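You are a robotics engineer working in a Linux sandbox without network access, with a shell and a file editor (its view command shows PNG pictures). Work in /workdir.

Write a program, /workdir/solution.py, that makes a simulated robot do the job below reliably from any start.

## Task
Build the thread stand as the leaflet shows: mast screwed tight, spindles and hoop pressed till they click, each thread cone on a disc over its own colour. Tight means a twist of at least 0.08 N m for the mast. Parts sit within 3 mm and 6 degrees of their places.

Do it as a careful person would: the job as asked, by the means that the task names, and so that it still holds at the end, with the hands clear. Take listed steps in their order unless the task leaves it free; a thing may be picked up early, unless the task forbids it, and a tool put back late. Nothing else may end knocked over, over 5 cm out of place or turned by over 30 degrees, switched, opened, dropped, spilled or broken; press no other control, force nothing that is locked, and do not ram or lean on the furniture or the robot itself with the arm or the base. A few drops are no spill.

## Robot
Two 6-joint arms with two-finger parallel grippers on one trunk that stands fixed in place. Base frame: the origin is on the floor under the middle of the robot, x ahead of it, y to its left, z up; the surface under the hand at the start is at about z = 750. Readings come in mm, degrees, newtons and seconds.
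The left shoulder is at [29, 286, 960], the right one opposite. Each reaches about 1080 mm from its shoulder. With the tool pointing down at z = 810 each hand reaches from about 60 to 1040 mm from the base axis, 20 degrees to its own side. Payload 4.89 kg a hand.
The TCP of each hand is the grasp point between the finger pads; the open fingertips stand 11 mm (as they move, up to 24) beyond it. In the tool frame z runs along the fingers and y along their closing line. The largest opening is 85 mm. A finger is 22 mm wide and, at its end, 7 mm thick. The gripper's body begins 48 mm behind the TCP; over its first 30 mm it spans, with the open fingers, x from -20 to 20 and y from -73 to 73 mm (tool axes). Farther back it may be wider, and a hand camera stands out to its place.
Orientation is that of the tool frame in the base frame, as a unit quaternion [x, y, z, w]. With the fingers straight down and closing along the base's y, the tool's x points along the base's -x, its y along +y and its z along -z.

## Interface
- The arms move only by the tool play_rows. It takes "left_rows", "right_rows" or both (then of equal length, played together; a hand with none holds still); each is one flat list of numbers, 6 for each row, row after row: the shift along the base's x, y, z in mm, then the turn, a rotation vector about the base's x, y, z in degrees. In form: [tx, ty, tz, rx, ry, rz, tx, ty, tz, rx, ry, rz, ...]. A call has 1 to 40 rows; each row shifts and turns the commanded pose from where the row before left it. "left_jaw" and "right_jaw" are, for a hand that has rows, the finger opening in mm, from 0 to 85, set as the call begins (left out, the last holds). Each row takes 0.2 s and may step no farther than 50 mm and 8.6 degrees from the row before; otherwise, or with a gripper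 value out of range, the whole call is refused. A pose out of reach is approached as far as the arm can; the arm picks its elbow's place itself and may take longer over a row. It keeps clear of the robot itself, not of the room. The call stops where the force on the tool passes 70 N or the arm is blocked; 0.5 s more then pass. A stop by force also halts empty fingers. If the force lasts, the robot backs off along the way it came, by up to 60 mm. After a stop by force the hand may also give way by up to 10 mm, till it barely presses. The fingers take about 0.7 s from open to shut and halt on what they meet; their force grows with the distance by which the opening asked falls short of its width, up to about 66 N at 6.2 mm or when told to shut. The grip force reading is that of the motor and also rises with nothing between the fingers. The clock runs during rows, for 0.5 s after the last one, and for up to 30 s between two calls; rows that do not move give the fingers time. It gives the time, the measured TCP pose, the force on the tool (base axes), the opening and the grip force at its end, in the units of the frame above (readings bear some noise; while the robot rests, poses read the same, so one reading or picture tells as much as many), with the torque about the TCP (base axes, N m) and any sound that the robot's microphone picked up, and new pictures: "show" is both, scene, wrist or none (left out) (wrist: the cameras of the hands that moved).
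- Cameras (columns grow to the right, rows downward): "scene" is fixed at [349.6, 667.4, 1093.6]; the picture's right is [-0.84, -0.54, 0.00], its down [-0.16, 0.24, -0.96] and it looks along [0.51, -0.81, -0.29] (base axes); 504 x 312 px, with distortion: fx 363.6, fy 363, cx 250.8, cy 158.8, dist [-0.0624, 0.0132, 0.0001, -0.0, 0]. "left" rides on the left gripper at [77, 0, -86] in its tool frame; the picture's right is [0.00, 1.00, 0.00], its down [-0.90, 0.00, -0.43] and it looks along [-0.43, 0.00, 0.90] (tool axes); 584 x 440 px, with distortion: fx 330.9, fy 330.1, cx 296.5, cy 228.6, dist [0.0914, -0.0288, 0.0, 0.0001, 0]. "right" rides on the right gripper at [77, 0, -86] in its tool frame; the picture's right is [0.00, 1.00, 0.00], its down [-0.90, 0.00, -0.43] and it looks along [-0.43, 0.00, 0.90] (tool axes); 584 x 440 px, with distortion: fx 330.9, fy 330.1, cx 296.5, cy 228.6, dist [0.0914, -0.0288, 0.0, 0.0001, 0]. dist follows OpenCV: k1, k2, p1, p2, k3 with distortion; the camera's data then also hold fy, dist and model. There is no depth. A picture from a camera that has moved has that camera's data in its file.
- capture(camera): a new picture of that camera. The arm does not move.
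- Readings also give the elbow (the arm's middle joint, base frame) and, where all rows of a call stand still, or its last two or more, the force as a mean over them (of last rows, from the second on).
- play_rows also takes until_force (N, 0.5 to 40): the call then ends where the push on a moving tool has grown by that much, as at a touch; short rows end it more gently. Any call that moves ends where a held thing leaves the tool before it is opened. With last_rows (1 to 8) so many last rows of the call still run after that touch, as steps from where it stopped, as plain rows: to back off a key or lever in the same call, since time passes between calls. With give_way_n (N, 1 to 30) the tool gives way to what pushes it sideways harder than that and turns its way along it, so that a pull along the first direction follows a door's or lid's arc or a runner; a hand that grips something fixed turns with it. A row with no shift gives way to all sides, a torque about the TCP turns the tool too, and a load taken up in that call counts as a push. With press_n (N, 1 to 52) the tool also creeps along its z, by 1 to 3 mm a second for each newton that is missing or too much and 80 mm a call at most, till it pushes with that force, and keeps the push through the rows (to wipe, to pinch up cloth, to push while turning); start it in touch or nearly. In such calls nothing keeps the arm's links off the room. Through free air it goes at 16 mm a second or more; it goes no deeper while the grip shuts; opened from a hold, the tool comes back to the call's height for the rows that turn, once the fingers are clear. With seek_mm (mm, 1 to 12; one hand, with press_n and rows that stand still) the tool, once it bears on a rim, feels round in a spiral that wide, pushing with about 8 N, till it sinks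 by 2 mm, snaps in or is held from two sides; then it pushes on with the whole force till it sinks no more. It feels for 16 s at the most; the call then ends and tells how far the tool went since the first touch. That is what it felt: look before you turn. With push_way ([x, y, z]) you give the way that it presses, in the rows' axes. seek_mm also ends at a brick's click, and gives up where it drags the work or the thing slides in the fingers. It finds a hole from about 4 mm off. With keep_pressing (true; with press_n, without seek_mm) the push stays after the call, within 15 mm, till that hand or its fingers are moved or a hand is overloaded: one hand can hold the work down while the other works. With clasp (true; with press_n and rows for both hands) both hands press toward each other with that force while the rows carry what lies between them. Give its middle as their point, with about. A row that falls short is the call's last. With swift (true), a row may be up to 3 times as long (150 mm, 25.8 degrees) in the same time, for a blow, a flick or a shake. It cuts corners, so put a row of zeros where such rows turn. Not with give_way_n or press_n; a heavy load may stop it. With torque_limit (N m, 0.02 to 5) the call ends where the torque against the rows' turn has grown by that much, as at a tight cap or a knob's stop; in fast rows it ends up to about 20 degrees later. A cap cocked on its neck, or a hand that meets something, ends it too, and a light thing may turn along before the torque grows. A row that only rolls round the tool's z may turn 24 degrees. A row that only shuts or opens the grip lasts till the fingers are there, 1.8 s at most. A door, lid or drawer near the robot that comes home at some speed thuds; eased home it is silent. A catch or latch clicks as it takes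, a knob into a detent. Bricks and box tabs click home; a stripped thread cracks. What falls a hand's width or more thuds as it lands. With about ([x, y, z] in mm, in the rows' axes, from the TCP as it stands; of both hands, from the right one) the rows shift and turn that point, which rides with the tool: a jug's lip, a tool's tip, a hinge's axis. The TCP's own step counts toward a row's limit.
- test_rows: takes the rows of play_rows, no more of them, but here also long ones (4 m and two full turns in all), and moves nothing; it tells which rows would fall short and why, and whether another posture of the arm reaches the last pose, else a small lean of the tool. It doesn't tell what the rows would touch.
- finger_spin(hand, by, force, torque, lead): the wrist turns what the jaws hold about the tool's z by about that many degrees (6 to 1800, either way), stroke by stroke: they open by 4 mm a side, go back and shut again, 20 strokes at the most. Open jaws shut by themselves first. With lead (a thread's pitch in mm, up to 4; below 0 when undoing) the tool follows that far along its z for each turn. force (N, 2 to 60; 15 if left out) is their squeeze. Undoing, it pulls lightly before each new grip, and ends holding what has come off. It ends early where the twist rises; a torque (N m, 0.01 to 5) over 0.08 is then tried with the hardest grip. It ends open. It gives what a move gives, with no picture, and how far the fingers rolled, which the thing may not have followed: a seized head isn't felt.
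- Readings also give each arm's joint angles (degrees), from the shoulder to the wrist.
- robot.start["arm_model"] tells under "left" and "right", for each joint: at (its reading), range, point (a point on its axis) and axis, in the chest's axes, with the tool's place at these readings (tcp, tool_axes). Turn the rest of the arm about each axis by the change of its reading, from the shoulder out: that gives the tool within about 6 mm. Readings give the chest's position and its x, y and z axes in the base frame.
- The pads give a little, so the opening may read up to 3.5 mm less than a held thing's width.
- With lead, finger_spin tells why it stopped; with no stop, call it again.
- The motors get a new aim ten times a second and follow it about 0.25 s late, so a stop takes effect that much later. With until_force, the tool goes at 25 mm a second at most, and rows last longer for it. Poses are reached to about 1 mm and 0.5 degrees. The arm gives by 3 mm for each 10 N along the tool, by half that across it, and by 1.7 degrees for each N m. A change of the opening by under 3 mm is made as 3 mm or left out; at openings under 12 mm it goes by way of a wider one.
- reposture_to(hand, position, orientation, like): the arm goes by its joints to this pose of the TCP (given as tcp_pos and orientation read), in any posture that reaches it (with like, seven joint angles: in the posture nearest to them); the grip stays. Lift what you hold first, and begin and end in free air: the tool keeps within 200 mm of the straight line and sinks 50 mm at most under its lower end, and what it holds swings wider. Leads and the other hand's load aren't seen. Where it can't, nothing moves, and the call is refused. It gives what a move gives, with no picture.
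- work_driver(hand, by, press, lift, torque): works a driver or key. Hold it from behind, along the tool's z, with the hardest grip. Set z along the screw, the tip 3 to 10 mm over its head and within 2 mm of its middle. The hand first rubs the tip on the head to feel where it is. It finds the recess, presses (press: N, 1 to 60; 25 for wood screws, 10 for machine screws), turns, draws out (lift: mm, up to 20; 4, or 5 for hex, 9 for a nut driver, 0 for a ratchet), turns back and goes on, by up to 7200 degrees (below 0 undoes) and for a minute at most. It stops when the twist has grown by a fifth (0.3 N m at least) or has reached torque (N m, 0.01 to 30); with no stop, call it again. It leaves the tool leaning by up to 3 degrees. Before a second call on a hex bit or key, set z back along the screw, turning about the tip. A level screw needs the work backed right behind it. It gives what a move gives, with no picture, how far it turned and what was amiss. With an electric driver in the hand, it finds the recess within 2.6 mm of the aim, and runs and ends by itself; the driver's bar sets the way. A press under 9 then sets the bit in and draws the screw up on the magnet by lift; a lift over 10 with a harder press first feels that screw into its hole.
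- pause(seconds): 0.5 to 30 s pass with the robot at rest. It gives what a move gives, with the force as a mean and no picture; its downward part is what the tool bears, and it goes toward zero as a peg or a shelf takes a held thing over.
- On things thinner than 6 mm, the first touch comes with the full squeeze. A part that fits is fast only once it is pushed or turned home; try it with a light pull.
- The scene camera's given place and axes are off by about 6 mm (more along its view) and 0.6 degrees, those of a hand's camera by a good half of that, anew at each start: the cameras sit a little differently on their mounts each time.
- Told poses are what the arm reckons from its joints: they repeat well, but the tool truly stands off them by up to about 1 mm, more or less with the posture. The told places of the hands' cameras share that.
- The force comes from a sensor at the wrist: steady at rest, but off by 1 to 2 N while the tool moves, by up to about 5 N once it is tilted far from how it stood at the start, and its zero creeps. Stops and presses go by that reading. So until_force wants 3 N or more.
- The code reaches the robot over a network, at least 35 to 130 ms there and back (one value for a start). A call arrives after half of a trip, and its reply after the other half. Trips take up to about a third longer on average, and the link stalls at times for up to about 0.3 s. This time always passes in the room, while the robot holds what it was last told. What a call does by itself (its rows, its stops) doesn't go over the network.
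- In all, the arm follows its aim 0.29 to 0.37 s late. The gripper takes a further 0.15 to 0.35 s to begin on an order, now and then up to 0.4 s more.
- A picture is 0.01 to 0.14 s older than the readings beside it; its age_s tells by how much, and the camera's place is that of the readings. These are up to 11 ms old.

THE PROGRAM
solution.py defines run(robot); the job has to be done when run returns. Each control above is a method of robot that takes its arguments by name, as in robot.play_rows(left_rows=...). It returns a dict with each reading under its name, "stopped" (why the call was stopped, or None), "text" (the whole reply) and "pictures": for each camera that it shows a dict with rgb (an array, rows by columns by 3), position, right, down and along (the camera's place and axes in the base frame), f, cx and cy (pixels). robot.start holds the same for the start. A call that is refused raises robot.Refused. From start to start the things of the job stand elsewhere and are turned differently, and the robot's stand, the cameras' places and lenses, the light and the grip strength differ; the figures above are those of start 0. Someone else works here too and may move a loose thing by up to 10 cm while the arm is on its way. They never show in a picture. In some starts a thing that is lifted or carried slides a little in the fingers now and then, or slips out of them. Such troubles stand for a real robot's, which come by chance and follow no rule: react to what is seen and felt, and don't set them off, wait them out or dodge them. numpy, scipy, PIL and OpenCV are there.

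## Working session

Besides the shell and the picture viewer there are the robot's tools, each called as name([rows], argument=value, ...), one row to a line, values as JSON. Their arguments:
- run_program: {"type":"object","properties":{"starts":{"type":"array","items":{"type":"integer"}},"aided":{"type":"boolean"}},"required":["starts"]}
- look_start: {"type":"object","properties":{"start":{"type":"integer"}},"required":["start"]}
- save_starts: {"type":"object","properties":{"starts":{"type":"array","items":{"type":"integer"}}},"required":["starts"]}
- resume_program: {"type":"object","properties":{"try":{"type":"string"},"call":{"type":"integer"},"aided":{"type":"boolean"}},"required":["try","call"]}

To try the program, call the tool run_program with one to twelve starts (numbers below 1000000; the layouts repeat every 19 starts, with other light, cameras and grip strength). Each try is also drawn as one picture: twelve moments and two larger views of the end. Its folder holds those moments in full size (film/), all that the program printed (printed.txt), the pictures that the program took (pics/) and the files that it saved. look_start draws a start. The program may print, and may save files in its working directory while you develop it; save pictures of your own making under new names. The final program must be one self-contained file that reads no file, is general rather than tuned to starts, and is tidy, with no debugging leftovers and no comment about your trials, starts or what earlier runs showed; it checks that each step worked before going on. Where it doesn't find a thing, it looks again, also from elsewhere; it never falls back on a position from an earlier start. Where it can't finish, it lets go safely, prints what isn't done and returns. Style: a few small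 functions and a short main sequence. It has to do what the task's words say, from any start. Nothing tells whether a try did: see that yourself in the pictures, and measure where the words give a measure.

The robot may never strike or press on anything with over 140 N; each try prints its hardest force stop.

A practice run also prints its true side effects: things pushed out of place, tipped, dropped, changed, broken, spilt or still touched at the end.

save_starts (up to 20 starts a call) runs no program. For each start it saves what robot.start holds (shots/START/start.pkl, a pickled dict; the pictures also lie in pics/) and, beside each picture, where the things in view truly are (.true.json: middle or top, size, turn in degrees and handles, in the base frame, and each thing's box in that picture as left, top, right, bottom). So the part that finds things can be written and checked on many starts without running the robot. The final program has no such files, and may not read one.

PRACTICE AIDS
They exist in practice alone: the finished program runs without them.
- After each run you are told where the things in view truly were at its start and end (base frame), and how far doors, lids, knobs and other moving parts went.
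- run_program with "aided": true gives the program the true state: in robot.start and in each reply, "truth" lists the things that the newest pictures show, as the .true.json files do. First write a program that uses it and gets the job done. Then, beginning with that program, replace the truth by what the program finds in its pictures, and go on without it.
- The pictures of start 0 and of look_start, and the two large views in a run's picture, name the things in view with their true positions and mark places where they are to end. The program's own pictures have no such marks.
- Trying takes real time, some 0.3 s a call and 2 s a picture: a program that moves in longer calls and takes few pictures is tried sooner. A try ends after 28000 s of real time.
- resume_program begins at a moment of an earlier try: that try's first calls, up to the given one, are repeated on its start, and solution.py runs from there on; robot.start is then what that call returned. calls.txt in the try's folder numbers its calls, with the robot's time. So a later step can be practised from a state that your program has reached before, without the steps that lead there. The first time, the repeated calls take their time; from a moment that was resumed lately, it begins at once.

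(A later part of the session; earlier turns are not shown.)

```bash
cd /workdir; cat src/a_head.py src/b_parts.py src/e_arm.py
```

```text
"""Builds the thread stand: mast, six spindles, six discs, six cones by colour, hoop.

Lengths are mm, angles degrees, forces N. Every part is a turned shape that is found by laying its
outline on the edges in the hand cameras' pictures. A pose is a pair (position, rotation).
"""
import copy
import functools
import itertools

import cv2
import numpy as np
from scipy.optimize import least_squares
from scipy.spatial.transform import Rotation as Rot

UP = np.array([0., 0., 1.])
TABLE, TRAY = 750., 758.
PLAY = 16
FAINT = .2


class Trouble(Exception):
    """A step did not work."""


def unit(v):
    return v / np.maximum(np.linalg.norm(v, axis=-1, keepdims=True), 1e-9)


def grid(*ranges):
    return np.stack(np.meshgrid(*ranges, indexing='ij'), -1).reshape(-1, len(ranges)).astype(float)


def turn(vector):
    return Rot.from_rotvec(vector, degrees=True)


def spin(heading):
    return turn(np.multiply.outer(heading, UP))


def level(heading):
    return spin(heading).apply([1, 0, 0])


def bearing(way):
    return np.degrees(np.arctan2(way[1], way[0]))


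def swing(axis):
    """The shortest turn that takes the vertical to an axis."""
    return Rot.from_quat([-axis[1], axis[0], 0, 1.000001 + axis[2]])


def lean(axis):
    return np.degrees(np.arccos(np.clip(axis[..., 2], -1, 1)))


def pointing(heading, tilt=0.):
    """The fingers down, tilted forward, and then turned to a heading."""
    return spin(heading) * turn(np.multiply.outer(180. - tilt, [0, 1, 0]))


def heading_of(tool):
    q = (tool * pointing(0).inv()).as_quat(canonical=True)
    return np.degrees(2 * np.arctan2(q[..., 2], q[..., 3]))


def inverse(pose):
    return -pose[1].inv().apply(pose[0]), pose[1].inv()


# ---------------------------------------------------------------- the parts

def circle(centre, radius, count):
    """Points on a level circle, and its tangents there."""
    angles = np.arange(count) * 360 / count
    return centre + radius * level(angles), level(angles + 90)


class Shape:
    """A turned part, given by the (height, radius) corners of its profile from foot to top.

    rings are further circles that show on it; marks are edges that repeat every period degrees.
    It is gripped from its top at the height grip, from its side at one of the heights waists, and lift takes it
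    clear of its holder even if it slides. On the stand its foot begins to engage entry above its seat and rests,
    before it is screwed, pressed or let slide, rest above it. It stands on one of floors, and counts as seen
    from a likeness of match on.
    """

    def __init__(self, name, profile, rings=(), marks=(), period=10, grip=0, waists=(), lift=44, entry=0, rest=0,
                 floors=(TRAY, TABLE), match=.5):
        self.name, self.profile, self.period = name, np.array(profile, np.float32), period
        self.grip, self.waists, self.lift, self.entry, self.rest = grip, waists, lift, entry, rest
        self.floors, self.match = floors, match
        self.height, self.radius = float(profile[-1][0]), float(max(r for _, r in [*profile, *rings]))
        self.width = 2 * np.interp(grip, *self.profile.T)
        self.marks = [np.vstack(arrays) for arrays in zip(*marks, (np.zeros((0, 3)),) * 2)]
        edges = []
        for z, r in [*profile, *rings]:
            count = int(np.clip(r, 16, 48))
            edges += [(z, r, (k + .5) * 2 * np.pi / count, 0, 0) for k in range(count)]
        for (z0, r0), (z1, r1) in zip(profile, profile[1:]):
            count = int((z1 - z0) / 4)
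            edges += [(z0 + (z1 - z0) * t, r0 + (r1 - r0) * t, 0, side, (r1 - r0) / (z1 - z0))
                      for t in (np.arange(count) + .5) / max(count, 1) for side in (-1, 1)]
        self.edges = np.array(edges, np.float32)
        low, ring = self.edges[:, 0] < self.height / 2, self.edges[:, 3] == 0
        self.ends, self.shaft = (low & ring, ~low & ring), ~low & ~ring
        self.tip = ~ring & (self.edges[:, 0] > self.height - 11)
        walls = [(z, np.interp(z, *self.profile.T)) for z in np.arange(self.height - 10, 0, -10)]
        self.cloud = np.vstack([circle(z * UP, r, int(np.clip(r * .7, 6, 40)))[0] for z, r in [*profile, *rings, *walls]])

    def outline(self, foot, axis, eye, pick=slice(None)):
        """Edge points and tangents as seen from eye, and which are in sight, for many poses at once."""
        z, r, angle, side, slope = self.edges[pick].T
        foot, axis = np.float32(foot), np.float32(axis)
        to_eye = np.float32(eye) - foot
        high = (to_eye * axis).sum(-1, keepdims=True)
        far = np.linalg.norm(to_eye - high * axis, axis=-1, keepdims=True)
        u = unit(to_eye - high * axis)
        frame = np.stack([u, np.cross(axis, u), axis], -2)
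        graze = (r + slope * (high - z)) / np.maximum(far, 1e-3)
        angle = angle + side * np.arccos(np.clip(graze, -1, 1))
        cos, sin, ring = np.cos(angle), np.sin(angle), 1 - side * side
        points = np.stack([r * cos, r * sin, z + 0 * cos], -1)
        tangents = np.stack([slope * cos - ring * sin, slope * sin + ring * cos, side * side + 0 * cos], -1)
        seen = (ring > 0) | (np.abs(graze) < 1)
        ray = unit(np.stack([far, 0 * far, high], -1) - points)
        for step in (1.5, 5, 12, 25, 50):
            x, y, h = np.moveaxis(points + step * ray, -1, 0)
            seen &= np.hypot(x, y) > np.interp(h, *self.profile.T, left=0, right=0) - .2
        return foot[..., None, :] + points @ frame, tangents @ frame, seen


PLATE = 14.5
SOCKETS = 64 * level(60. * np.arange(6))
PATCHES = [circle(69 * way + PLATE * UP, 26, 40) for way in unit(SOCKETS)]
SPOKES = [(np.outer(np.arange(18, 60, 4), level(a)) + side * level(a + 90) + 4.2 * UP, np.tile(level(a), (11, 1)))
          for a in (0, 120, 240) for side in (-1.8, 1.8)]

BASE = Shape('base', [(0, 100), (PLATE, 100), (PLATE + .1, 12), (28, 12)], marks=PATCHES, period=60, grip=28, match=.3)
MAST = Shape('mast', [(0, 7.8), (170, 7.8), (170.1, 4), (179.5, 4), (181, 2.7)],
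             grip=126, waists=(80, 55, 30), lift=100, entry=8, rest=8, floors=(TRAY, TABLE, TABLE + PLATE), match=.33)
SPINDLE = Shape('spindle', [(0, 4), (10.9, 4), (11, 9), (14.3, 9), (14.4, 3.9), (97.5, 3.9), (102, 2)],
                grip=76, waists=(34, 46, 28), entry=11, rest=6, floors=(TRAY + 4,), match=.25)
DISC = Shape('disc', [(0, 21), (10, 21)], [(10, 4.8)], grip=6, entry=87, rest=28, match=.55)
CONE = Shape('cone', [(0, 21), (6, 21), (6.1, 17.7), (58, 16.8), (61, 10), (69, 10)], [(69, 4.7)],
             grip=52, waists=(18,), entry=77, match=.42)
HOOP = Shape('hoop', [(0, 12), (25, 12)], [(4.2, 62.2), (4.2, 65.4)], marks=SPOKES, period=120,
             grip=20, entry=12, rest=1.5, match=.45)
RODS = MAST, SPINDLE


class Part:
    """A shape at a pose, which is that of the middle of its foot. A cone has its patch's number as colour."""

    def __init__(self, shape, foot, rotation=Rot.identity(), colour=None):
        self.shape, self.foot, self.rotation, self.colour = shape, np.array(foot, float), rotation, colour
        self.pose, self.axis = (self.foot, rotation), rotation.apply(UP)
        self.middle = self.foot + self.axis * shape.height / 2

    def points(self, local):
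        return self.foot + self.rotation.apply(local)

    def carried(self, pose):
        """The part, given in the axes of that pose, in the outer axes."""
        return Part(self.shape, pose[0] + pose[1].apply(self.foot), pose[1] * self.rotation, self.colour)

    def moved(self, change):
        """Shifted by change[:3] and turned about its middle by change[3:]."""
        foot = self.middle + change[:3] + turn(change[3:]).apply(self.foot - self.middle)
        return Part(self.shape, foot, turn(change[3:]) * self.rotation, self.colour)

    def raised(self, height):
        return self.moved(np.r_[height * UP, 0, 0, 0])

    def turned(self, angle):
        return self.moved(np.r_[0, 0, 0, angle * self.axis])

    def marks(self):
        points, tangents = self.shape.marks
        return self.points(points), self.rotation.apply(tangents), np.ones(len(points), bool)

    def outline(self, eye):
        return [np.concatenate(pair) for pair in zip(self.shape.outline(self.foot, self.axis, eye), self.marks())]

    def cloud(self):
        return self.points(self.shape.cloud)


def hand_boxes(opening):
    """The gripper as boxes in the tool frame, each as (lowest corner, highest corner), fingers first."""
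    y, tip = opening / 2, fingertip(opening)
    finger = [((-11, y, tip - 12), (11, y + 9, tip)), ((-11, y, tip - 38), (11, y + 14, tip - 12)),
              ((-19, y + 3, tip - 58), (19, y + 31, tip - 38)), ((-19, y + 3, -62), (19, 48 + y * .6, tip - 58))]
    fingers = [box for a, b in finger for box in ((a, b), ((a[0], -b[1], a[2]), (b[0], -a[1], b[2])))]
    body = [((-20, -61 - y * .28, -100), (20, 61 + y * .28, -48)), ((-38, -27, -190), (38, 27, -78)),
            ((-27, -38, -190), (27, 38, -78)), ((-54, -18, -118), (-30, 18, -81)), ((38, -14, -112), (97, 14, -80))]
    return np.array(fingers + body, float)


def lattice(boxes, count=2):
    """Points throughout boxes; with a count of 2 their corners."""
    return np.vstack([grid(*np.linspace(*box, count).T) for box in boxes])


def fingertip(opening):
    """How far the fingertips stand beyond the TCP."""
    return np.sqrt(57 ** 2 - (opening / 2 - 5) ** 2) - 32.5


# ---------------------------------------------------------------- moving

def between(start, end, step):
    """Poses in steps from start (left out) to end; the hand turns by way of heading 0, as its wrist must."""
    headings = [heading_of(pose[1]) for pose in (start, end)]
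    leans = [(pose[1] * pointing(h).inv()).as_rotvec(degrees=True) for pose, h in zip((start, end), headings)]
    angle = abs(headings[1] - headings[0]) + np.linalg.norm(leans[1] - leans[0])
    count = int(max(np.linalg.norm(end[0] - start[0]) / step, angle / 8)) + 1
    places, tipped, turned = (np.linspace(a, b, count + 1)[1:] for a, b in ((start[0], end[0]), leans, headings))
    return places, turn(tipped) * pointing(turned)


def raised(pose, height):
    return pose[0] + height * UP, pose[1]


def backed(pose, distance):
    return pose[0] - distance * pose[1].apply(UP), pose[1]


class Arm:
    """One arm with its hand and camera. load is the part that it holds, in the tool frame, and origin where it took that."""

    def __init__(self, robot, side):
        self.robot, self.side, self.reply = robot, side, robot.start
        self.sign = 1 if side == 'left' else -1
        self.shoulder = np.add(robot.start['chest position'], robot.start['arm_model'][side]['point'][0])
        self.mount, self.colours, self.load, self.origin, self.clicked = np.zeros(6), None, None, None, False

    def read(self, name):
        return np.array(self.reply[f'{self.side}_{name}'])

    @property
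    def pose(self):
        return self.read('tcp_pos'), Rot.from_quat(self.read('orientation'))

    @property
    def opening(self):
        return float(np.clip(self.read('grip_width'), 0, 85))

    @property
    def held(self):
        return self.load.carried(self.pose)

    def cloud(self):
        return self.pose[0] + self.pose[1].apply(lattice(hand_boxes(self.opening), 4))

    def call(self, control, **arguments):
        try:
            return getattr(self.robot, control)(**arguments)
        except self.robot.Refused as refusal:
            raise Trouble(f'{control} was refused: {refusal}') from refusal

    def look(self):
        picture = self.call('capture', camera=self.side)['pictures'][self.side]
        return View(picture, self.pose, self.opening, self.mount)

    def play(self, rows, jaw=None, **options):
        """Plays rows and tells why they were stopped, if they were."""
        options[f'{self.side}_rows'] = np.ravel(rows).tolist()
        if jaw is not None:
            options[f'{self.side}_jaw'] = float(np.clip(jaw, 0, 85))
        self.reply = self.call('play_rows', **options)
        self.clicked |= 'heard: snap' in self.reply['text']
        if self.load and (self.opening < self.load.shape.width - 5 or 'left the tool' in self.reply['text']):
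            name, self.load = self.load.shape.name, None
            raise Trouble(f'the {name} slipped out of the fingers')
        return self.reply['stopped']

    def jaw(self, opening):
        self.play(np.zeros((6, 6)), opening)

    def follow(self, poses, step=35, jaw=None, **options):
        """Goes straight from pose to pose, with a halt at each; tells why it was stopped, if it was."""
        rows, last = [], self.pose
        for pose in poses:
            for place, tool in zip(*between(last, pose, step)):
                rows.append(np.r_[place - last[0], (tool * last[1].inv()).as_rotvec(degrees=True)])
                last = place, tool
            rows += [np.zeros(6)] * 2
        for k in range(0, len(rows), 40):
            stopped = self.play(rows[k:k + 40], jaw, **options)
            if stopped:
                return stopped

    def move(self, *poses, **options):
        stopped = self.follow(poses, **options)
        if stopped or np.linalg.norm(self.pose[0] - poses[-1][0]) > 25:
            raise Trouble(f'the {self.side} hand did not get to its place: {stopped}')

    def feel(self, pose, step=4.5, force=5):
        """Goes slowly to a pose; True if it touched something on the way."""
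        return bool(self.follow([pose], step, until_force=force))

    def wrist(self, places, tools):
        """The middles of the three wrist joints for these poses."""
        fingers = tools.apply(UP)
        last = places - 242 * fingers
        x, y = np.moveaxis(last - self.shoulder, -1, 0)[:2]
        across = level(np.degrees(np.arctan2(y, x) + self.sign * np.arcsin(127 / np.hypot(x, y))) + 90)
        middle = last - 100 * unit(np.cross(fingers, across))
        return np.stack([middle + self.sign * 127 * across, middle, last], -2)

    def reaches(self, places, tools):
        stretch = np.linalg.norm(self.wrist(places, tools)[..., 0, :] - self.shoulder, axis=-1)
        return (stretch < 803) & (np.abs(heading_of(tools)) < 146) & (lean(-tools.apply(UP)) < 62)

    def within_reach(self, pose):
        """The pose, drawn toward the shoulder as far as need be."""
        way = unit((self.shoulder - pose[0]) * [1, 1, 0])
        return next((p for k in range(0, 400, 5) for p in [(pose[0] + k * way, pose[1])] if self.reaches(*p)), pose)

    def room(self, places, tools, opening, cloud, load=None):
        """For each pose the least distance of hand, wrist and load from the cloud's points and from the table."""
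        cloud = cloud[np.linalg.norm(cloud - places[:, None], axis=2).min(0) < 400]
        cloud = np.vstack([cloud, np.zeros(3)])
        local = np.float32((cloud - places[:, None]) @ tools.as_matrix())
        boxes, wrist = np.float32(hand_boxes(opening)), self.wrist(places, tools)
        gaps = [np.linalg.norm(local - np.clip(local, *box), axis=2) for box in boxes]
        gaps += [np.linalg.norm(cloud - wrist[:, k, None], axis=2) - 70 for k in range(3)]
        gaps += [places[:, 2:] + tools.as_matrix()[:, 2] @ lattice(boxes[4:]).T - TRAY,
                 wrist[..., 2] - 70 - TRAY]
        if load:
            x, y, z = np.moveaxis((local - load.foot) @ load.rotation.as_matrix(), -1, 0)
            gaps.append(np.max([np.hypot(x, y) - load.shape.radius, -z, z - load.shape.height], 0))
        return np.hstack(gaps).min(1)

    def travel(self, goal, cloud, jaw=None):
        """Goes up, across and down to a pose, on the shortest of some ways that has room; by feel where it is tight."""
        def room(*way):
            legs = [between(a, b, 12) for a, b in zip(way, way[1:])]
            path = np.vstack([leg[0] for leg in legs]), Rot.concatenate([leg[1] for leg in legs])
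            return self.room(*path, max(jaw or 0, self.opening), cloud, self.load).min() - 100 * (not self.reaches(*path).all())

        def over(pose, height):
            rise = height - pose[0][2]
            straight, slanted = map(self.within_reach, (raised(pose, rise), backed(pose, -rise / pose[1].apply(UP)[2])))
            return slanted if room(pose, straight) < 1 < room(pose, slanted) else straight

        start, best = self.pose, (-np.inf, None)
        aside = np.cross(unit((goal[0] - start[0]) * [1, 1, 0]), UP)
        for rise, bend in sorted(grid([0, 30, 60, 100, 150], [0, 60, -60, 120, -120]), key=lambda w: w[0] + abs(w[1])):
            way = [over(pose, max(start[0][2], goal[0][2]) + rise) for pose in (start, goal)]
            if bend:
                places, tools = between(*way, 5)
                way.insert(1, (places[len(places) * 2 // 3] + bend * aside, tools[len(places) * 2 // 3]))
            best = max(best, (room(*way), way), key=lambda option: option[0])
            if best[0] > 12:
                break
        if best[0] < 2:
            raise Trouble(f'there is no free way for the {self.side} hand')
        up, *across = best[1]
        way = [up] * bool(np.linalg.norm(up[0] - start[0]) > 1) + across + [goal] * bool(np.linalg.norm(across[-1][0] - goal[0]) > .1)
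        self.move(*way, jaw=jaw, **({'until_force': 10} if room(start, *way) < 1 else {}))
        if np.linalg.norm(self.read('ft_force')) > 18:
            self.move(raised(self.pose, 40))
            raise Trouble(f'the {self.side} hand met something')

    def relax(self, unloaded):
        """Gives way till the hand feels no more force than it did in free air."""
        for _ in range(4):
            force = self.read('ft_force') - unloaded
            if np.linalg.norm(force) < 6:
                return
            self.play([np.r_[force * [.15, .15, .35], 0, 0, 0], np.zeros(6), np.zeros(6)])

    def press(self, force, radius=0.):
        """Presses down with a force and eases off again. With a radius it circles, round a point farther in, as the arm yields outward."""
        unloaded, inward = self.read('ft_force'), force / 14 * unit((self.shoulder - self.pose[0]) * [1, 1, 0])
        path = [np.outer(np.arange(-10, 7).clip(0) / 6, inward), circle(inward, radius, 14)[0], np.zeros((2, 3))]
        shifts = np.diff(np.vstack(path), axis=0) if radius else np.zeros((16, 3))
        self.play(np.pad(shifts, ((0, 0), (0, 3))), press_n=force, push_way=[0, 0, -1])
        self.relax(unloaded)

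    def grip(self, held):
        """Shuts the fingers on a part, which they centre."""
        shape = held.shape
        self.jaw(0 if shape.width < 20 else shape.width - 10)
        if not -4 < self.opening - shape.width < 3:
            raise Trouble(f'the fingers did not get hold of the {shape.name}')
        self.load, self.origin = held.moved(np.r_[0, -held.middle[1], 0, 0, 0, 0]), self.pose

    def let_go(self, back=70):
        """Opens the fingers and draws them away."""
        opening, self.load = (self.load.shape.width if self.load else self.opening) + PLAY, None
        self.jaw(opening)
        self.move(self.within_reach(backed(self.pose, back)), step=20)
```

```bash
cd /workdir; cat src/f_job.py
```

```text
# ---------------------------------------------------------------- knowing where things are

CAMERA, SIGHT = np.array([77, 0, -86]), unit(np.array([-.43, 0, .9]))
WIDE, CLOSE = ((-45, 35, 370), (0, 18, 390), (45, 35, 370)), ((-70, 30, 270), (0, 45, 270), (0, 8, 270), (70, 30, 270))
COUNTS = {MAST: 1, SPINDLE: 6, DISC: 6, CONE: 6, HOOP: 1}


class Work:
    """The arms, the base, the parts mounted on it (in its axes) and the loose parts.

    layout holds x and y of points on the job's things as first seen. blocked are tool poses that the
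    hand could not get to, missed are parts that it went for in vain, and rounds counts the fruitless searches.
    """

    def __init__(self, robot):
        self.arms = [Arm(robot, 'right'), Arm(robot, 'left')]
        self.busy, self.base, self.layout, self.rounds = self.arms[0], None, None, 0
        self.mounted, self.loose, self.blocked, self.missed = [], [], [], []

    def parts(self):
        return [part.carried(self.base.pose) for part in self.mounted] + self.loose

    def known(self):
        """What need not be found: the parts, and what twice turned out not to be there."""
        return self.parts() + [part for part in self.missed if sum(overlap(part, other) for other in self.missed) > 1]

    def missing(self, shape):
        return COUNTS[shape] - sum(part.shape is shape for part in self.mounted + self.loose)

    def has_clicked(self):
        return any(arm.clicked for arm in self.arms)

    def other(self, arm):
        return self.arms[arm is self.arms[0]]

    def nearest_arm(self, place):
        return min(self.arms, key=lambda arm: np.linalg.norm(arm.shoulder - place))

    def cloud(self, without=None):
        """Points on the things that a hand has to keep clear of."""
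        if self.base is None:
            return np.zeros((1, 3))
        sockets = [self.base.points(circle(socket + 27 * UP, 10, 8)[0]) for socket in SOCKETS]
        return np.vstack(sockets + [part.cloud() for part in [self.base] + self.parts() if part is not without])

    def park(self, arm):
        place = np.array([500, arm.shoulder[1], 1080])
        if np.linalg.norm(arm.pose[0] - place) > 10:
            arm.travel((place, pointing(0)), self.cloud())

    def go(self, arm, pose, jaw=None):
        """Takes a hand to a pose. The other gets out of its way, unless it holds something out."""
        other = self.other(arm)
        if not other.load:
            self.park(other)
        self.busy = arm
        arm.travel(pose, np.vstack([self.cloud(), other.cloud()]), jaw)

    def view(self, arm, target, heading, pitch, distance):
        """A picture of a place from a heading, pitch degrees off the vertical, from that distance or where there is room."""
        tools = pointing(np.full(10, heading), pitch - 25.5)
        places = target - tools.apply(CAMERA + np.outer(distance + 20 * np.arange(10), SIGHT))
        places = np.array([arm.within_reach(pose)[0] for pose in zip(places, tools)])
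        nearest = np.argmax(np.minimum(arm.room(places, tools, 85, self.cloud(), arm.load), 30))
        return self.look_from(arm, (places[nearest], tools[nearest]))

    def look_from(self, arm, pose):
        self.go(arm, arm.within_reach(pose), None if arm.load else 85)
        return arm.look()

    def views(self, arm, target, ways):
        """Pictures of a place from these ways, which differ from one round of searching to the next."""
        aside = (0, 20, -20)[self.rounds % 3]
        return [self.view(arm, target, heading + aside, pitch, distance) for heading, pitch, distance in ways]

    def masked(self, views):
        """The views without the known parts that stand tall."""
        tall = [part for part in self.parts() if part.shape.height > 50 and lean(part.axis) < 45]
        return [view.without(tall) for view in views]


def check_base(work, arm, view, base):
    """Fits the base anew in a picture, near where it is thought to be; False if it is not there."""
    view = view.without([part.carried(base.pose) for part in work.mounted] + ([arm.held] if arm.load else []))
    base = refine(Part(BASE, [*base.foot[:2], TABLE], base.rotation), [view], freedom(3, 3, 0, 0, 0, 1), (6, 4, 2.5, 1.5))
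    if is_seen(base, [view], BASE.match):
        work.base = base
    return work.base is base


def seek_base(work, arm):
    """Looks for the base from one place after another; it keeps the turn that its colours give it."""
    last = work.base or Part(BASE, [780, 0, TABLE])
    for shift, heading in (((0, 0), 0), ((0, 120), 30), ((0, -120), -30), ((130, 0), 0), ((-130, 0), 0)):
        view = work.view(arm, last.foot + [*shift, 0], heading, 28, 440)
        if check_base(work, arm, view, find_base(view, last.rotation)):
            if arm.colours is not None:
                work.base = max((work.base.turned(angle) for angle in range(0, 360, 60)),
                                key=lambda base: (tint(patch_colours(base, [view])) * tint(arm.colours)).sum())
            return
    raise Trouble('the base is nowhere to be seen')


def measure_base(work, arm, is_near):
    """Calibrates the arm's camera on the base: from all round or, when it is near, by rolling the hand above it."""
    seek_base(work, arm)
    if is_near:
        poses = [(work.base.foot + height * UP, pointing(way * heading)) for height, way in ((260, 1), (150, -1)) for heading in (-120, 0, 120)]
        views = [work.look_from(arm, pose) for pose in poses]
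    else:
        views = [work.view(arm, work.base.foot + 10 * level(heading), heading, pitch, distance)
                 for heading, pitch, distance in ((-90, 25.5, 350), (-20, 45, 400), (20, 10, 330), (90, 25.5, 350))]
    base, mount = calibrate(work.base, arm.mount, views, .1 if is_near else 1)
    if not all(is_seen(base, [view], BASE.match) for view in views):
        raise Trouble('the base cannot be measured')
    work.base, arm.mount, arm.colours = base, mount, patch_colours(base, views)


def find_lying(work, arm, shape, views, centre):
    """Takes a close look from all sides at whatever may be a missing rod that lies round a place."""
    for rod in lying_rods(shape, work.masked(views), centre) if work.missing(shape) else []:
        if work.missing(shape) and not any(overlap(rod, part) for part in work.known()):
            close = work.masked(work.views(arm, rod.middle, CLOSE))
            work.loose += borne_out([settle_rod(rod, close)], close, work.known())


def search(work, shapes, place):
    """Looks at a place, and then at others ever farther off, till all loose parts of these shapes are known."""
    others = work.base.foot + grid([-100, 120], [-440, -220, 0, 220, 440], [0])
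    for centre in [place, *sorted(others, key=lambda other: np.linalg.norm(other - place))]:
        if not any(map(work.missing, shapes)):
            return
        arm = work.nearest_arm(centre)
        views = work.views(arm, centre + [30, 0, 40], WIDE)
        for shape in filter(work.missing, shapes):
            sockets = [Part(CONE, work.base.points(socket)) for socket in SOCKETS if shape is SPINDLE]
            clear = work.masked(views) if shape in RODS else views
            work.loose += find_parts(shape, clear, centre, work.missing(shape), work.known() + sockets, arm.colours)
        for shape in filter(RODS.__contains__, shapes):
            find_lying(work, arm, shape, views, centre)
    work.missed, work.rounds = [], work.rounds + 1


def survey(work):
    """Finds the parts on both sides of the base."""
    search(work, [DISC, CONE], work.base.foot + [-60, 235, 0])
    search(work, [MAST, SPINDLE, HOOP], work.base.foot + [-60, -225, 0])
    work.layout = work.cloud()[:, :2]


# ---------------------------------------------------------------- choosing grasps

def tool_for(part, held, angle=0):
    """The tool pose that brings a held part to where part is, turned about its axis by an angle."""
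    tool = part.rotation * spin(angle) * held.rotation.inv()
    return part.foot - tool.apply(held.foot), tool


def overhang(work, places, tools, opening):
    """How far the low parts of the hand stand out beyond the job's things, where there may be others."""
    x, y, z = np.moveaxis(places[..., None] + tools.as_matrix() @ lattice(hand_boxes(opening)).T, 1, 0)
    low, high = work.layout.min(0), work.layout.max(0)
    beyond = np.max([x - high[0] - 25, y - high[1] + 10, low[1] - y + 10, 0 * x], 0)
    return np.minimum(beyond, np.maximum(TABLE + 140 - z, 0) * 2).max(1)


def awkwardness(work, arm, poses, opening, cloud, rise):
    """For each pose a cost that is infinite if it, or the way up from it, is out of reach or has no room."""
    places, tools = poses
    cost = np.abs(heading_of(tools)) / 60 + lean(-tools.apply(UP)) / 8 + overhang(work, places, tools, opening) / 2
    for place, tool in work.blocked:
        apart = np.min([(tools * (tool * spin(flip)).inv()).magnitude() for flip in (0, 180)], 0)
        cost += 40 * np.exp(-(apart / .6) ** 2) * (np.linalg.norm(places - place, axis=1) < 50)
    able = arm.reaches(places, tools) & arm.reaches(places + rise * UP, tools)
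    if able.any():
        room = arm.room(places[able], tools[able], opening, cloud)
        cost[able] += np.where(room > 1, 2 * np.maximum(12 - room, 0), np.inf)
    return np.where(able, cost, np.inf)


def best_grasp(work, arm, part, grip, tilt, cloud, play=PLAY):
    """The cost of the best grasp at a height on a part, with the fingers so tilted to its axis, and the part in that grasp."""
    shape = part.shape
    tools = swing(part.axis) * pointing(bearing(part.axis) + np.arange(0, 360, 15), tilt)
    fingers, tip = tools.apply(UP), fingertip(shape.width)
    places = part.foot + grip * part.axis - (tip - min(12, grip - 1)) * fingers
    tips = grid([-11, 11], [-shape.width / 2 - 9, shape.width / 2 + 9], [tip])
    sunk = part.cloud()[:, 2].min() + 1 - places[:, 2] - (tools.as_matrix()[:, 2] @ tips.T).min(1)
    shallow = np.maximum(sunk, 0) / np.maximum(-fingers[:, 2], .1)
    places -= shallow[:, None] * fingers
    cost = np.where(shallow < min(12, grip - 1) - 1, shallow, np.inf)
    cost += awkwardness(work, arm, (places, tools), shape.width + play, cloud, 50)
    best = np.argmin(cost)
    return cost[best], part.carried(inverse((places[best], tools[best])))


def best_placing(work, arm, held, goal, cloud, opening=None):
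    """The cost of the best way to bring a held part to a goal, and the tool's pose for it."""
    places, tools = tool_for(goal, held, np.arange(0., 360, held.shape.period))
    opening = held.shape.width + PLAY if opening is None else opening
    cost = awkwardness(work, arm, (places, tools), opening, cloud, held.shape.entry + 25)
    best = np.argmin(cost)
    return cost[best], (places[best], tools[best])


def resting(work, seat):
    return seat.raised(seat.shape.rest).carried(work.base.pose)


def held_out(work, arm, held):
    """Where an arm holds a part out for the other to take it by its top, so that both hands lean alike."""
    axis = turn([arm.sign * (180 - lean(held.axis)) / 2, 0, 0]).apply(UP)
    return Part(held.shape, [work.base.foot[0] - 60, 0, 1020] - axis * held.shape.height / 2, swing(axis))


def plan(work, part, seat):
    """The arm and the grasp that suit best to take a part, and whether it is then handed over; or None."""
    shape, cloud, best = part.shape, work.cloud(without=part), (np.inf, None)
    grasps = [(tilt / 2, shape.grip, tilt) for tilt in (0, 8, 16, 25, 35, 45)]
    grasps += [(10 + 3 * k + abs(tilt - 90) / 5, waist, tilt) for k, waist in enumerate(shape.waists) for tilt in (90, 75, 105, 118)
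               if lean(part.axis) > 25]
    for (cost, grip, tilt), way, arm in itertools.product(sorted(grasps), (1, -1), work.arms):
        by_side = tilt > 45
        cost += 10 * (arm is not work.nearest_arm(part.foot))
        if cost < best[0]:
            grasping, held = best_grasp(work, arm, part, grip, way * tilt, cloud)
            cost += grasping
        if cost < best[0]:
            cost += best_placing(work, arm, held, held_out(work, arm, held) if by_side else resting(work, seat), cloud)[0]
            best = min(best, (cost, (arm, held, by_side)), key=lambda option: option[0])
    return best[1]


# ---------------------------------------------------------------- taking and placing

def recheck(part, view, radius):
    """The part as a close picture shows it, within a radius of where it was."""
    feet = part.foot + np.pad(spots_round(np.zeros(2), radius, 1), ((0, 0), (0, 1)))
    score = scores(part.shape, feet, np.tile(part.axis, (len(feet), 1)), [view]) - .01 * np.linalg.norm(feet - part.foot, axis=1)
    seen = refine(Part(part.shape, feet[np.argmax(score)], part.rotation, part.colour), [view], freedom(2, 2, 0, 0, 0, 0), (2.5, 1.5))
    if not is_seen(seen, [view]):
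        raise Trouble(f'the {part.shape.name} is not where it was')
    return seen


def take(work, arm, part, held):
    """Grips a loose part as planned and lifts it."""
    work.go(arm, backed(tool_for(part, held), 70), part.shape.width + PLAY)
    work.loose.remove(part)
    work.missed.append(Part(part.shape, *part.pose))
    part = recheck(part, arm.look(), 9)
    pose = tool_for(part, held)
    arm.follow([backed(pose, 62), pose], 4.5, until_force=5)
    if np.linalg.norm(arm.pose[0] - pose[0]) > (9 if lean(part.axis) > 70 else 3):
        work.blocked.append(pose)
        work.missed.pop()
        raise Trouble(f'the hand met something on its way to the {part.shape.name}')
    arm.grip(recheck(part, arm.look(), 3).carried(inverse(arm.pose)))
    out = part.axis if lean(part.axis) < 30 else UP
    if arm.feel((arm.origin[0] + 14 * out, arm.origin[1]), force=12):
        arm.load = None
        raise Trouble(f'the {part.shape.name} is stuck')
    work.missed.pop()
    arm.move(raised(arm.pose, 30), arm.within_reach(raised(arm.pose, part.shape.lift - 14)), step=20)


def has_slid(arm, view):
    return fit_load(arm.load, [view.riding()])[1] > .12


def measure_load(work, arm):
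    """Finds out how the load sits in the fingers, from pictures against several backgrounds."""
    views = []
    for height in (0, 30, 60):
        work.go(arm, arm.within_reach(raised(arm.origin, arm.load.shape.lift + height)))
        views.append(arm.look().riding())
    arm.load = fit_load(arm.load, views)[0]


def hand_over(work, giver):
    """Passes a part that is held by its side to the other hand, which takes it by its top."""
    taker, shape = work.other(giver), giver.load.shape
    work.go(giver, best_placing(work, giver, giver.load, held_out(work, giver, giver.load), work.cloud())[1])
    for play in (2.5 * PLAY, 1.7 * PLAY, PLAY):
        cost, held = best_grasp(work, taker, giver.held, shape.grip, 0, np.vstack([work.cloud(), giver.cloud()]), play)
        if cost < np.inf:
            break
    work.go(taker, backed(tool_for(giver.held, held), 110), shape.width + play)
    if cost == np.inf or taker.feel(tool_for(giver.held, held)):
        raise Trouble(f'the {shape.name} cannot be handed over')
    taker.grip(held)
    giver.let_go(110)
    measure_load(work, taker)
    taker.origin = taker.within_reach((np.r_[giver.origin[0][:2], TABLE + 140 + shape.grip], pointing(0)))
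    return taker


def jams(part, shift, cloud):
    """Whether a part that slides by a shift runs into something that stands as high as it does."""
    heights = part.cloud()[:, 2] + 4
    posts = cloud[(cloud[:, 2] > heights.min()) & (cloud[:, 2] < heights.max())] * [1, 1, 0] + part.middle * UP
    x, y, z = ((posts - part.foot - np.outer(np.linspace(.1, 1, 30), shift)[:, None]) @ part.rotation.as_matrix()).T
    return (np.hypot(x, y) < np.interp(z, *part.shape.profile.T, left=0, right=0) - 2).any()


def holds(part):
    """Where shut fingers can get behind a part and open ones pinch it: as spot, opening and the way to slide it."""
    is_lying = lean(part.axis) > 45 and part.shape is not DISC
    for way in level(bearing(part.axis) + np.arange(0, 360, 90 if is_lying else 30)):
        reach = ((part.cloud() - part.middle) @ way).max()
        for aside in (-8, 0, 8) if is_lying else [0]:
            yield part.middle - (reach + 13) * way + aside * np.cross(UP, way), 0, way
        shares = np.arange(-.25, .8, .2) if abs(way @ part.axis) > .5 else [0]
        for share, width in itertools.product(shares, {part.shape.width, 2 * part.shape.radius}):
            yield part.middle + share * reach * way, width + PLAY / 2, way


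def slides(work, arm, part):
    """The ways to slide a part along what it rests on, but not toward the table's edge: as cost, shift, arm, tool pose and opening."""
    heading, tilt, roll = grid(bearing(part.axis) + np.arange(0, 360, 7.5), np.arange(-48, 49, 8), [0, 1]).T
    every = spin(heading) * turn(tilt[:, None] * np.c_[roll, 1 - roll, 0 * roll]) * pointing(0)
    across = every[np.abs(every.apply([0, 1, 0]) @ np.c_[part.axis, UP]).max(1) < .15]
    cloud, others, floor = work.cloud(), work.cloud(without=part), part.cloud()[:, 2].min()
    for spot, opening, way in holds(part):
        tools = across if opening else every
        places = spot - fingertip(opening) * tools.apply(UP)
        places[:, 2] = floor + 2 - (tools.as_matrix()[:, 2] @ lattice(hand_boxes(min(opening, part.shape.width))).T).min(1)
        cost = awkwardness(work, arm, (places, tools), opening, cloud, 50)
        keep = np.argsort(cost)[:40]
        cost, places, tools = cost[keep], places[keep], tools[keep]
        for shift in np.outer(np.arange(10, 81, 10), way):
            cost = np.maximum(cost, awkwardness(work, arm, (places + shift, tools), opening, others, 50))
            best = np.argmin(cost)
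            if cost[best] == np.inf or shift[0] < min(work.base.foot[0] - 85 - part.middle[0], 0):
                break
            if np.linalg.norm(shift) > (15 if opening else 25):
                yield cost[best] + 60 * jams(part, shift, others), shift, arm, (places[best], tools[best]), opening


def slide_out(work, part, seat):
    """Slides a part that no proper grasp can get at to where one can, or else as far off the base as it will go."""
    @functools.lru_cache(None)
    def helps(*shift):
        return plan(work, part.moved(np.r_[.8 * np.array(shift), 0, 0, 0]), seat)

    options = sorted((option for arm in work.arms for option in slides(work, arm, part)), key=lambda o: o[0] + np.linalg.norm(o[1]) / 5)
    work.loose.remove(part)
    if options:
        farthest = min(options, key=lambda option: option[0] - 3 * np.linalg.norm(part.middle + option[1] - work.base.middle))
        _, shift, arm, pose, opening = next((option for option in options if helps(*option[1])), farthest)
        work.blocked.append(pose)
        work.go(arm, backed(pose, 110), opening)
        arm.follow([backed(pose, 5), raised(pose, -8)], 4.5, until_force=4)
        if np.linalg.norm(arm.pose[0] - pose[0]) < 10:
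            arm.move(raised(arm.pose, 1.5))
            arm.jaw(opening and part.shape.width - 10)
            arm.feel((arm.pose[0] + shift, pose[1]), force=12)
            arm.jaw(opening)
        arm.move(backed(arm.pose, 60))
        raise Trouble(f'the {part.shape.name} had to be slid out')


def fetch(work, seat):
    """Takes up a part for a seat, first one that lies on the base, then one that stands near; gives the arm that holds it."""
    for arm in work.arms:
        arm.clicked = False
    parts = [part for part in work.loose if part.shape is seat.shape and part.colour == seat.colour]
    for part in sorted(parts, key=lambda part: (np.linalg.norm(part.middle - work.base.middle) > 130, part.foot[0] + 20 * lean(part.axis))):
        choice = plan(work, part, seat)
        if choice:
            arm, held, by_side = choice
            take(work, arm, part, held)
            if by_side:
                return hand_over(work, arm)
            if has_slid(arm, arm.look()):
                measure_load(work, arm)
            return arm
        if part.shape is DISC or lean(part.axis) > 60:
            slide_out(work, part, seat)
    raise Trouble(f'there is no {seat.shape.name} to be had')


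def hover(work, arm, seat, is_measured):
    """Brings the load just over its seat, checks load and base, and gives the tool pose at which it will rest."""
    shape = seat.shape
    cost, pose = best_placing(work, arm, arm.load, resting(work, seat), work.cloud())
    if cost == np.inf:
        raise Trouble(f'there is no room to put the {shape.name} on')
    work.go(arm, raised(pose, shape.entry - shape.rest + 20))
    view, expected = arm.look(), resting(work, seat)
    if not is_measured and has_slid(arm, view):
        raise Trouble(f'the {shape.name} has slid in the fingers')
    if not check_base(work, arm, view, work.base):
        seek_base(work, arm)
        raise Trouble('the base has moved')
    return tool_for(resting(work, seat), expected.carried(inverse(pose)))


def thread_bites(arm):
    """Gives the mast a part of a turn and tries it with a light pull."""
    about = (arm.held.foot - arm.pose[0]).tolist()
    arm.play([[0, 0, -1, 0, 0, 0]] + [[0, 0, -.03, 0, 0, -8]] * 15 + [[0] * 6] * 2, about=about)
    return arm.feel(raised(arm.pose, 7), step=1.5, force=9)


def is_caught(arm):
    """Whether the load's foot is held from both sides, as in a hole."""
    side, forces = arm.pose[1].apply([0, 1, 0]), []
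    for shift in (3 * side + UP, -6 * side, 3 * side - UP):
        arm.play([np.r_[shift, 0, 0, 0], *np.zeros((2, 6))])
        forces.append(arm.read('ft_force') @ side)
    return forces[1] - forces[0] > 5.8


def lower(arm, rest):
    """Lowers the load from just over its seat till it rests there; True if it is on."""
    shape, unloaded = arm.load.shape, arm.read('ft_force')
    above = shape.entry - shape.rest
    arm.move(raised(rest, above + 7), raised(rest, above + 6))
    for _ in range(3):
        touched = arm.feel(raised(rest, -6), step=3 if above < 20 else 4.5)
        height = arm.pose[0][2] - rest[0][2]
        arm.relax(unloaded)
        if not 12 < height < above - 10:
            break
        rest = np.r_[arm.pose[0][:2], rest[0][2]], rest[1]
    if shape is MAST:
        return touched and height < 6 and thread_bites(arm)
    if shape in (SPINDLE, HOOP) and touched:
        arm.press(.45 * float(arm.read('finger_force')), 1.8 * (shape is SPINDLE and height > 3))
        return arm.clicked or (is_caught(arm) if shape is SPINDLE else arm.pose[0][2] - rest[0][2] < 5)
    return height < 12 and (touched or shape is DISC)


def put_on(work, arm, seat):
    """Sets the load on its seat and lets go. Where that fails it tries a little to each side, then measures the load.

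    What slips out right over its seat counts as mounted until that is checked.
    """
    for attempt, (radius, count) in enumerate([(1.5, 4), (1.5, 4), (3, 8), (2, 6)]):
        try:
            if attempt:
                measure_load(work, arm)
            rest = hover(work, arm, seat, attempt > 0)
            unloaded = arm.read('ft_force')
            is_down = any(lower(arm, (rest[0] + shift, rest[1])) for shift in [0, *circle(0, radius, count)[0]])
            if is_down or arm.feel(raised(rest, seat.shape.entry - seat.shape.rest + 20), force=12):
                arm.relax(unloaded)
                work.mounted.append(seat)
                return arm.let_go()
        except Trouble as trouble:
            if not arm.load:
                if seat not in work.mounted and np.hypot(*(arm.pose[0] - resting(work, seat).foot)[:2]) < 20:
                    work.mounted.append(seat)
                raise
            print(f'Trouble: {trouble}.')
    raise Trouble(f'the {seat.shape.name} does not go on')


def press_home(work, arm, seat):
    """Presses on a part's top with shut fingers, unless it has clicked, till it does; False if it is not there."""
    if work.has_clicked():
        return True
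    pusher = Part(DISC, (fingertip(0) + seat.shape.height) * UP, pointing(0).inv())
    pose = best_placing(work, arm, pusher, resting(work, seat).raised(4), work.cloud(), 0)[1]
    work.go(arm, raised(pose, 20), 0)
    for force in (30, 41, 52, 52):
        if not arm.feel(raised(pose, -seat.shape.rest - 8), step=3):
            return False
        arm.press(force, 1.5)
        arm.move(raised(pose, 30 if arm.clicked else 3))
        if arm.clicked:
            return True
    raise Trouble(f'the {seat.shape.name} does not click')


def screw_tight(work, arm, seat):
    """Takes the mast from straight above and turns it till it is tight; False if it is not there."""
    pose = resting(work, seat).foot + 160 * UP, pointing(0)
    work.go(arm, raised(pose, 70), MAST.width + PLAY)
    if arm.feel(pose):
        raise Trouble('the hand met something on its way to the mast')
    arm.jaw(MAST.width - 8)
    if arm.opening < MAST.width - 5:
        return False
    for _ in range(6):
        arm.reply = arm.call('finger_spin', hand=arm.side, by=1800, force=20, torque=.13, lead=1.25)
        if 'torque' in (arm.reply['stopped'] or ''):
            arm.let_go()
            return True
    raise Trouble('the mast does not get tight')


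def is_on(work, arm, seat):
    """Whether a picture from here, or else pictures from all round, show the part on its seat."""
    def shows(views):
        return is_seen(refine(seat.carried(work.base.pose), views, freedom(1, 1, 1, 1, 1, 0)), views, .3 if seat.shape is DISC else .42)

    return shows([arm.look()]) or shows(work.views(arm, work.base.foot + 40 * UP, WIDE))


def mount(work, seat):
    """Brings a part to its seat, unless it is there already, and makes sure of it."""
    if seat not in work.mounted:
        put_on(work, fetch(work, seat), seat)
    make_sure = {MAST: screw_tight, SPINDLE: press_home, HOOP: press_home}.get(seat.shape, is_on)
    if not make_sure(work, work.busy, seat):
        work.mounted.remove(seat)
        raise Trouble(f'the {seat.shape.name} is not on its seat')


def draw_base_near(work):
    """Slides the base toward the robot, by its boss or its mast, till both hands can work on it from straight above."""
    height, width = (188, MAST.width) if work.mounted else (41, BASE.width)
    for _ in range(3):
        base, arm = work.base, work.nearest_arm(work.base.foot)
        way = max(base.foot[0] - x - np.sqrt(800 ** 2 - (base.foot[1] - y) ** 2) for x, y, _ in (arm.shoulder for arm in work.arms))
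        if way < 12:
            return
        heading = -60 * arm.sign
        poses = [(base.foot + (height + tilt / 5) * UP - tilt / 4 * level(heading), pointing(heading, tilt)) for tilt in range(0, 25, 4)]
        pose = next((pose for pose in poses if arm.reaches(*raised(pose, 20))), poses[-1])
        work.go(arm, backed(pose, 70), width + PLAY)
        if check_base(work, arm, arm.look(), base) and not arm.feel(pose):
            arm.jaw(width - 8)
            arm.move((pose[0] - [way, 0, 0], pose[1]), step=12)
            work.base = base.moved(np.r_[-way, 0, 0, 0, 0, 0])
        arm.let_go()
        seek_base(work, arm)


# ---------------------------------------------------------------- the job

def seats(work):
    """The seats in the base's axes, in the leaflet's order. The hoop's spokes point at red and every second patch."""
    red = int(np.argmax(tint(work.arms[0].colours) @ [1, -1, -1]))
    tipped = {part.colour: lean(part.axis) for part in work.loose}
    ring = [Part(shape, socket + height * UP) for shape, height in ((SPINDLE, 16), (DISC, 31)) for socket in SOCKETS]
    cones = [Part(CONE, SOCKETS[k] + 41 * UP, colour=k) for k in sorted(range(6), key=lambda k: tipped.get(k, 180))]
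    return [Part(MAST, 28 * UP), *ring, *cones, Part(HOOP, 198 * UP, spin(60. * red))]


def free_hands(work):
    """Lowers what a hand holds, where it was taken, till it touches; then draws the hands back."""
    for arm in sorted(work.arms, key=lambda arm: bool(arm.load)):
        if arm.load:
            work.go(arm, arm.within_reach(raised(arm.origin, arm.load.shape.lift)))
            arm.follow([raised(arm.origin, 40), raised(arm.origin, -160)], 4.5, until_force=5)
        if arm.load or arm is work.busy:
            arm.let_go()


def take_stock(work, seat):
    """After a mishap: finds the base and, if the seat is still empty, the loose parts of its shape anew."""
    place = work.busy.pose[0] * [1, 1, 0] + TABLE * UP
    seek_base(work, work.nearest_arm(work.base.foot))
    if seat not in work.mounted:
        work.loose = [part for part in work.loose if part.shape is not seat.shape or np.linalg.norm(part.foot - place) > 150]
        search(work, [seat.shape], place)
        draw_base_near(work)


def withdraw(work):
    free_hands(work)
    for arm in work.arms:
        work.park(arm)


def insist(work, step, *args):
    """Does a step; where it goes wrong, clears up and does it again. False if it never works."""
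    for attempt in range(8):
        try:
            if attempt:
                free_hands(work)
            if attempt and step is mount:
                take_stock(work, *args)
            step(work, *args)
            return True
        except Trouble as trouble:
            print(f'Trouble: {trouble}.')
            if work.rounds > 3:
                break
    return False


def prepare(work):
    """Calibrates the cameras, finds everything and brings the base within easy reach."""
    right, left = work.arms
    steps = [(measure_base, right, False), (measure_base, left, False), (survey,), (draw_base_near,),
             (measure_base, left, True), (measure_base, right, True)]
    return all(insist(work, *step) for step in steps)


def run(robot):
    work = Work(robot)
    if prepare(work):
        left = list(itertools.dropwhile(lambda seat: insist(work, mount, seat), seats(work)))
        print(f'Not mounted: {", ".join(seat.shape.name for seat in left)}.' if left else 'The stand is built.')
    else:
        print('Nothing is mounted: the base could not be made ready.')
    insist(work, withdraw)
```

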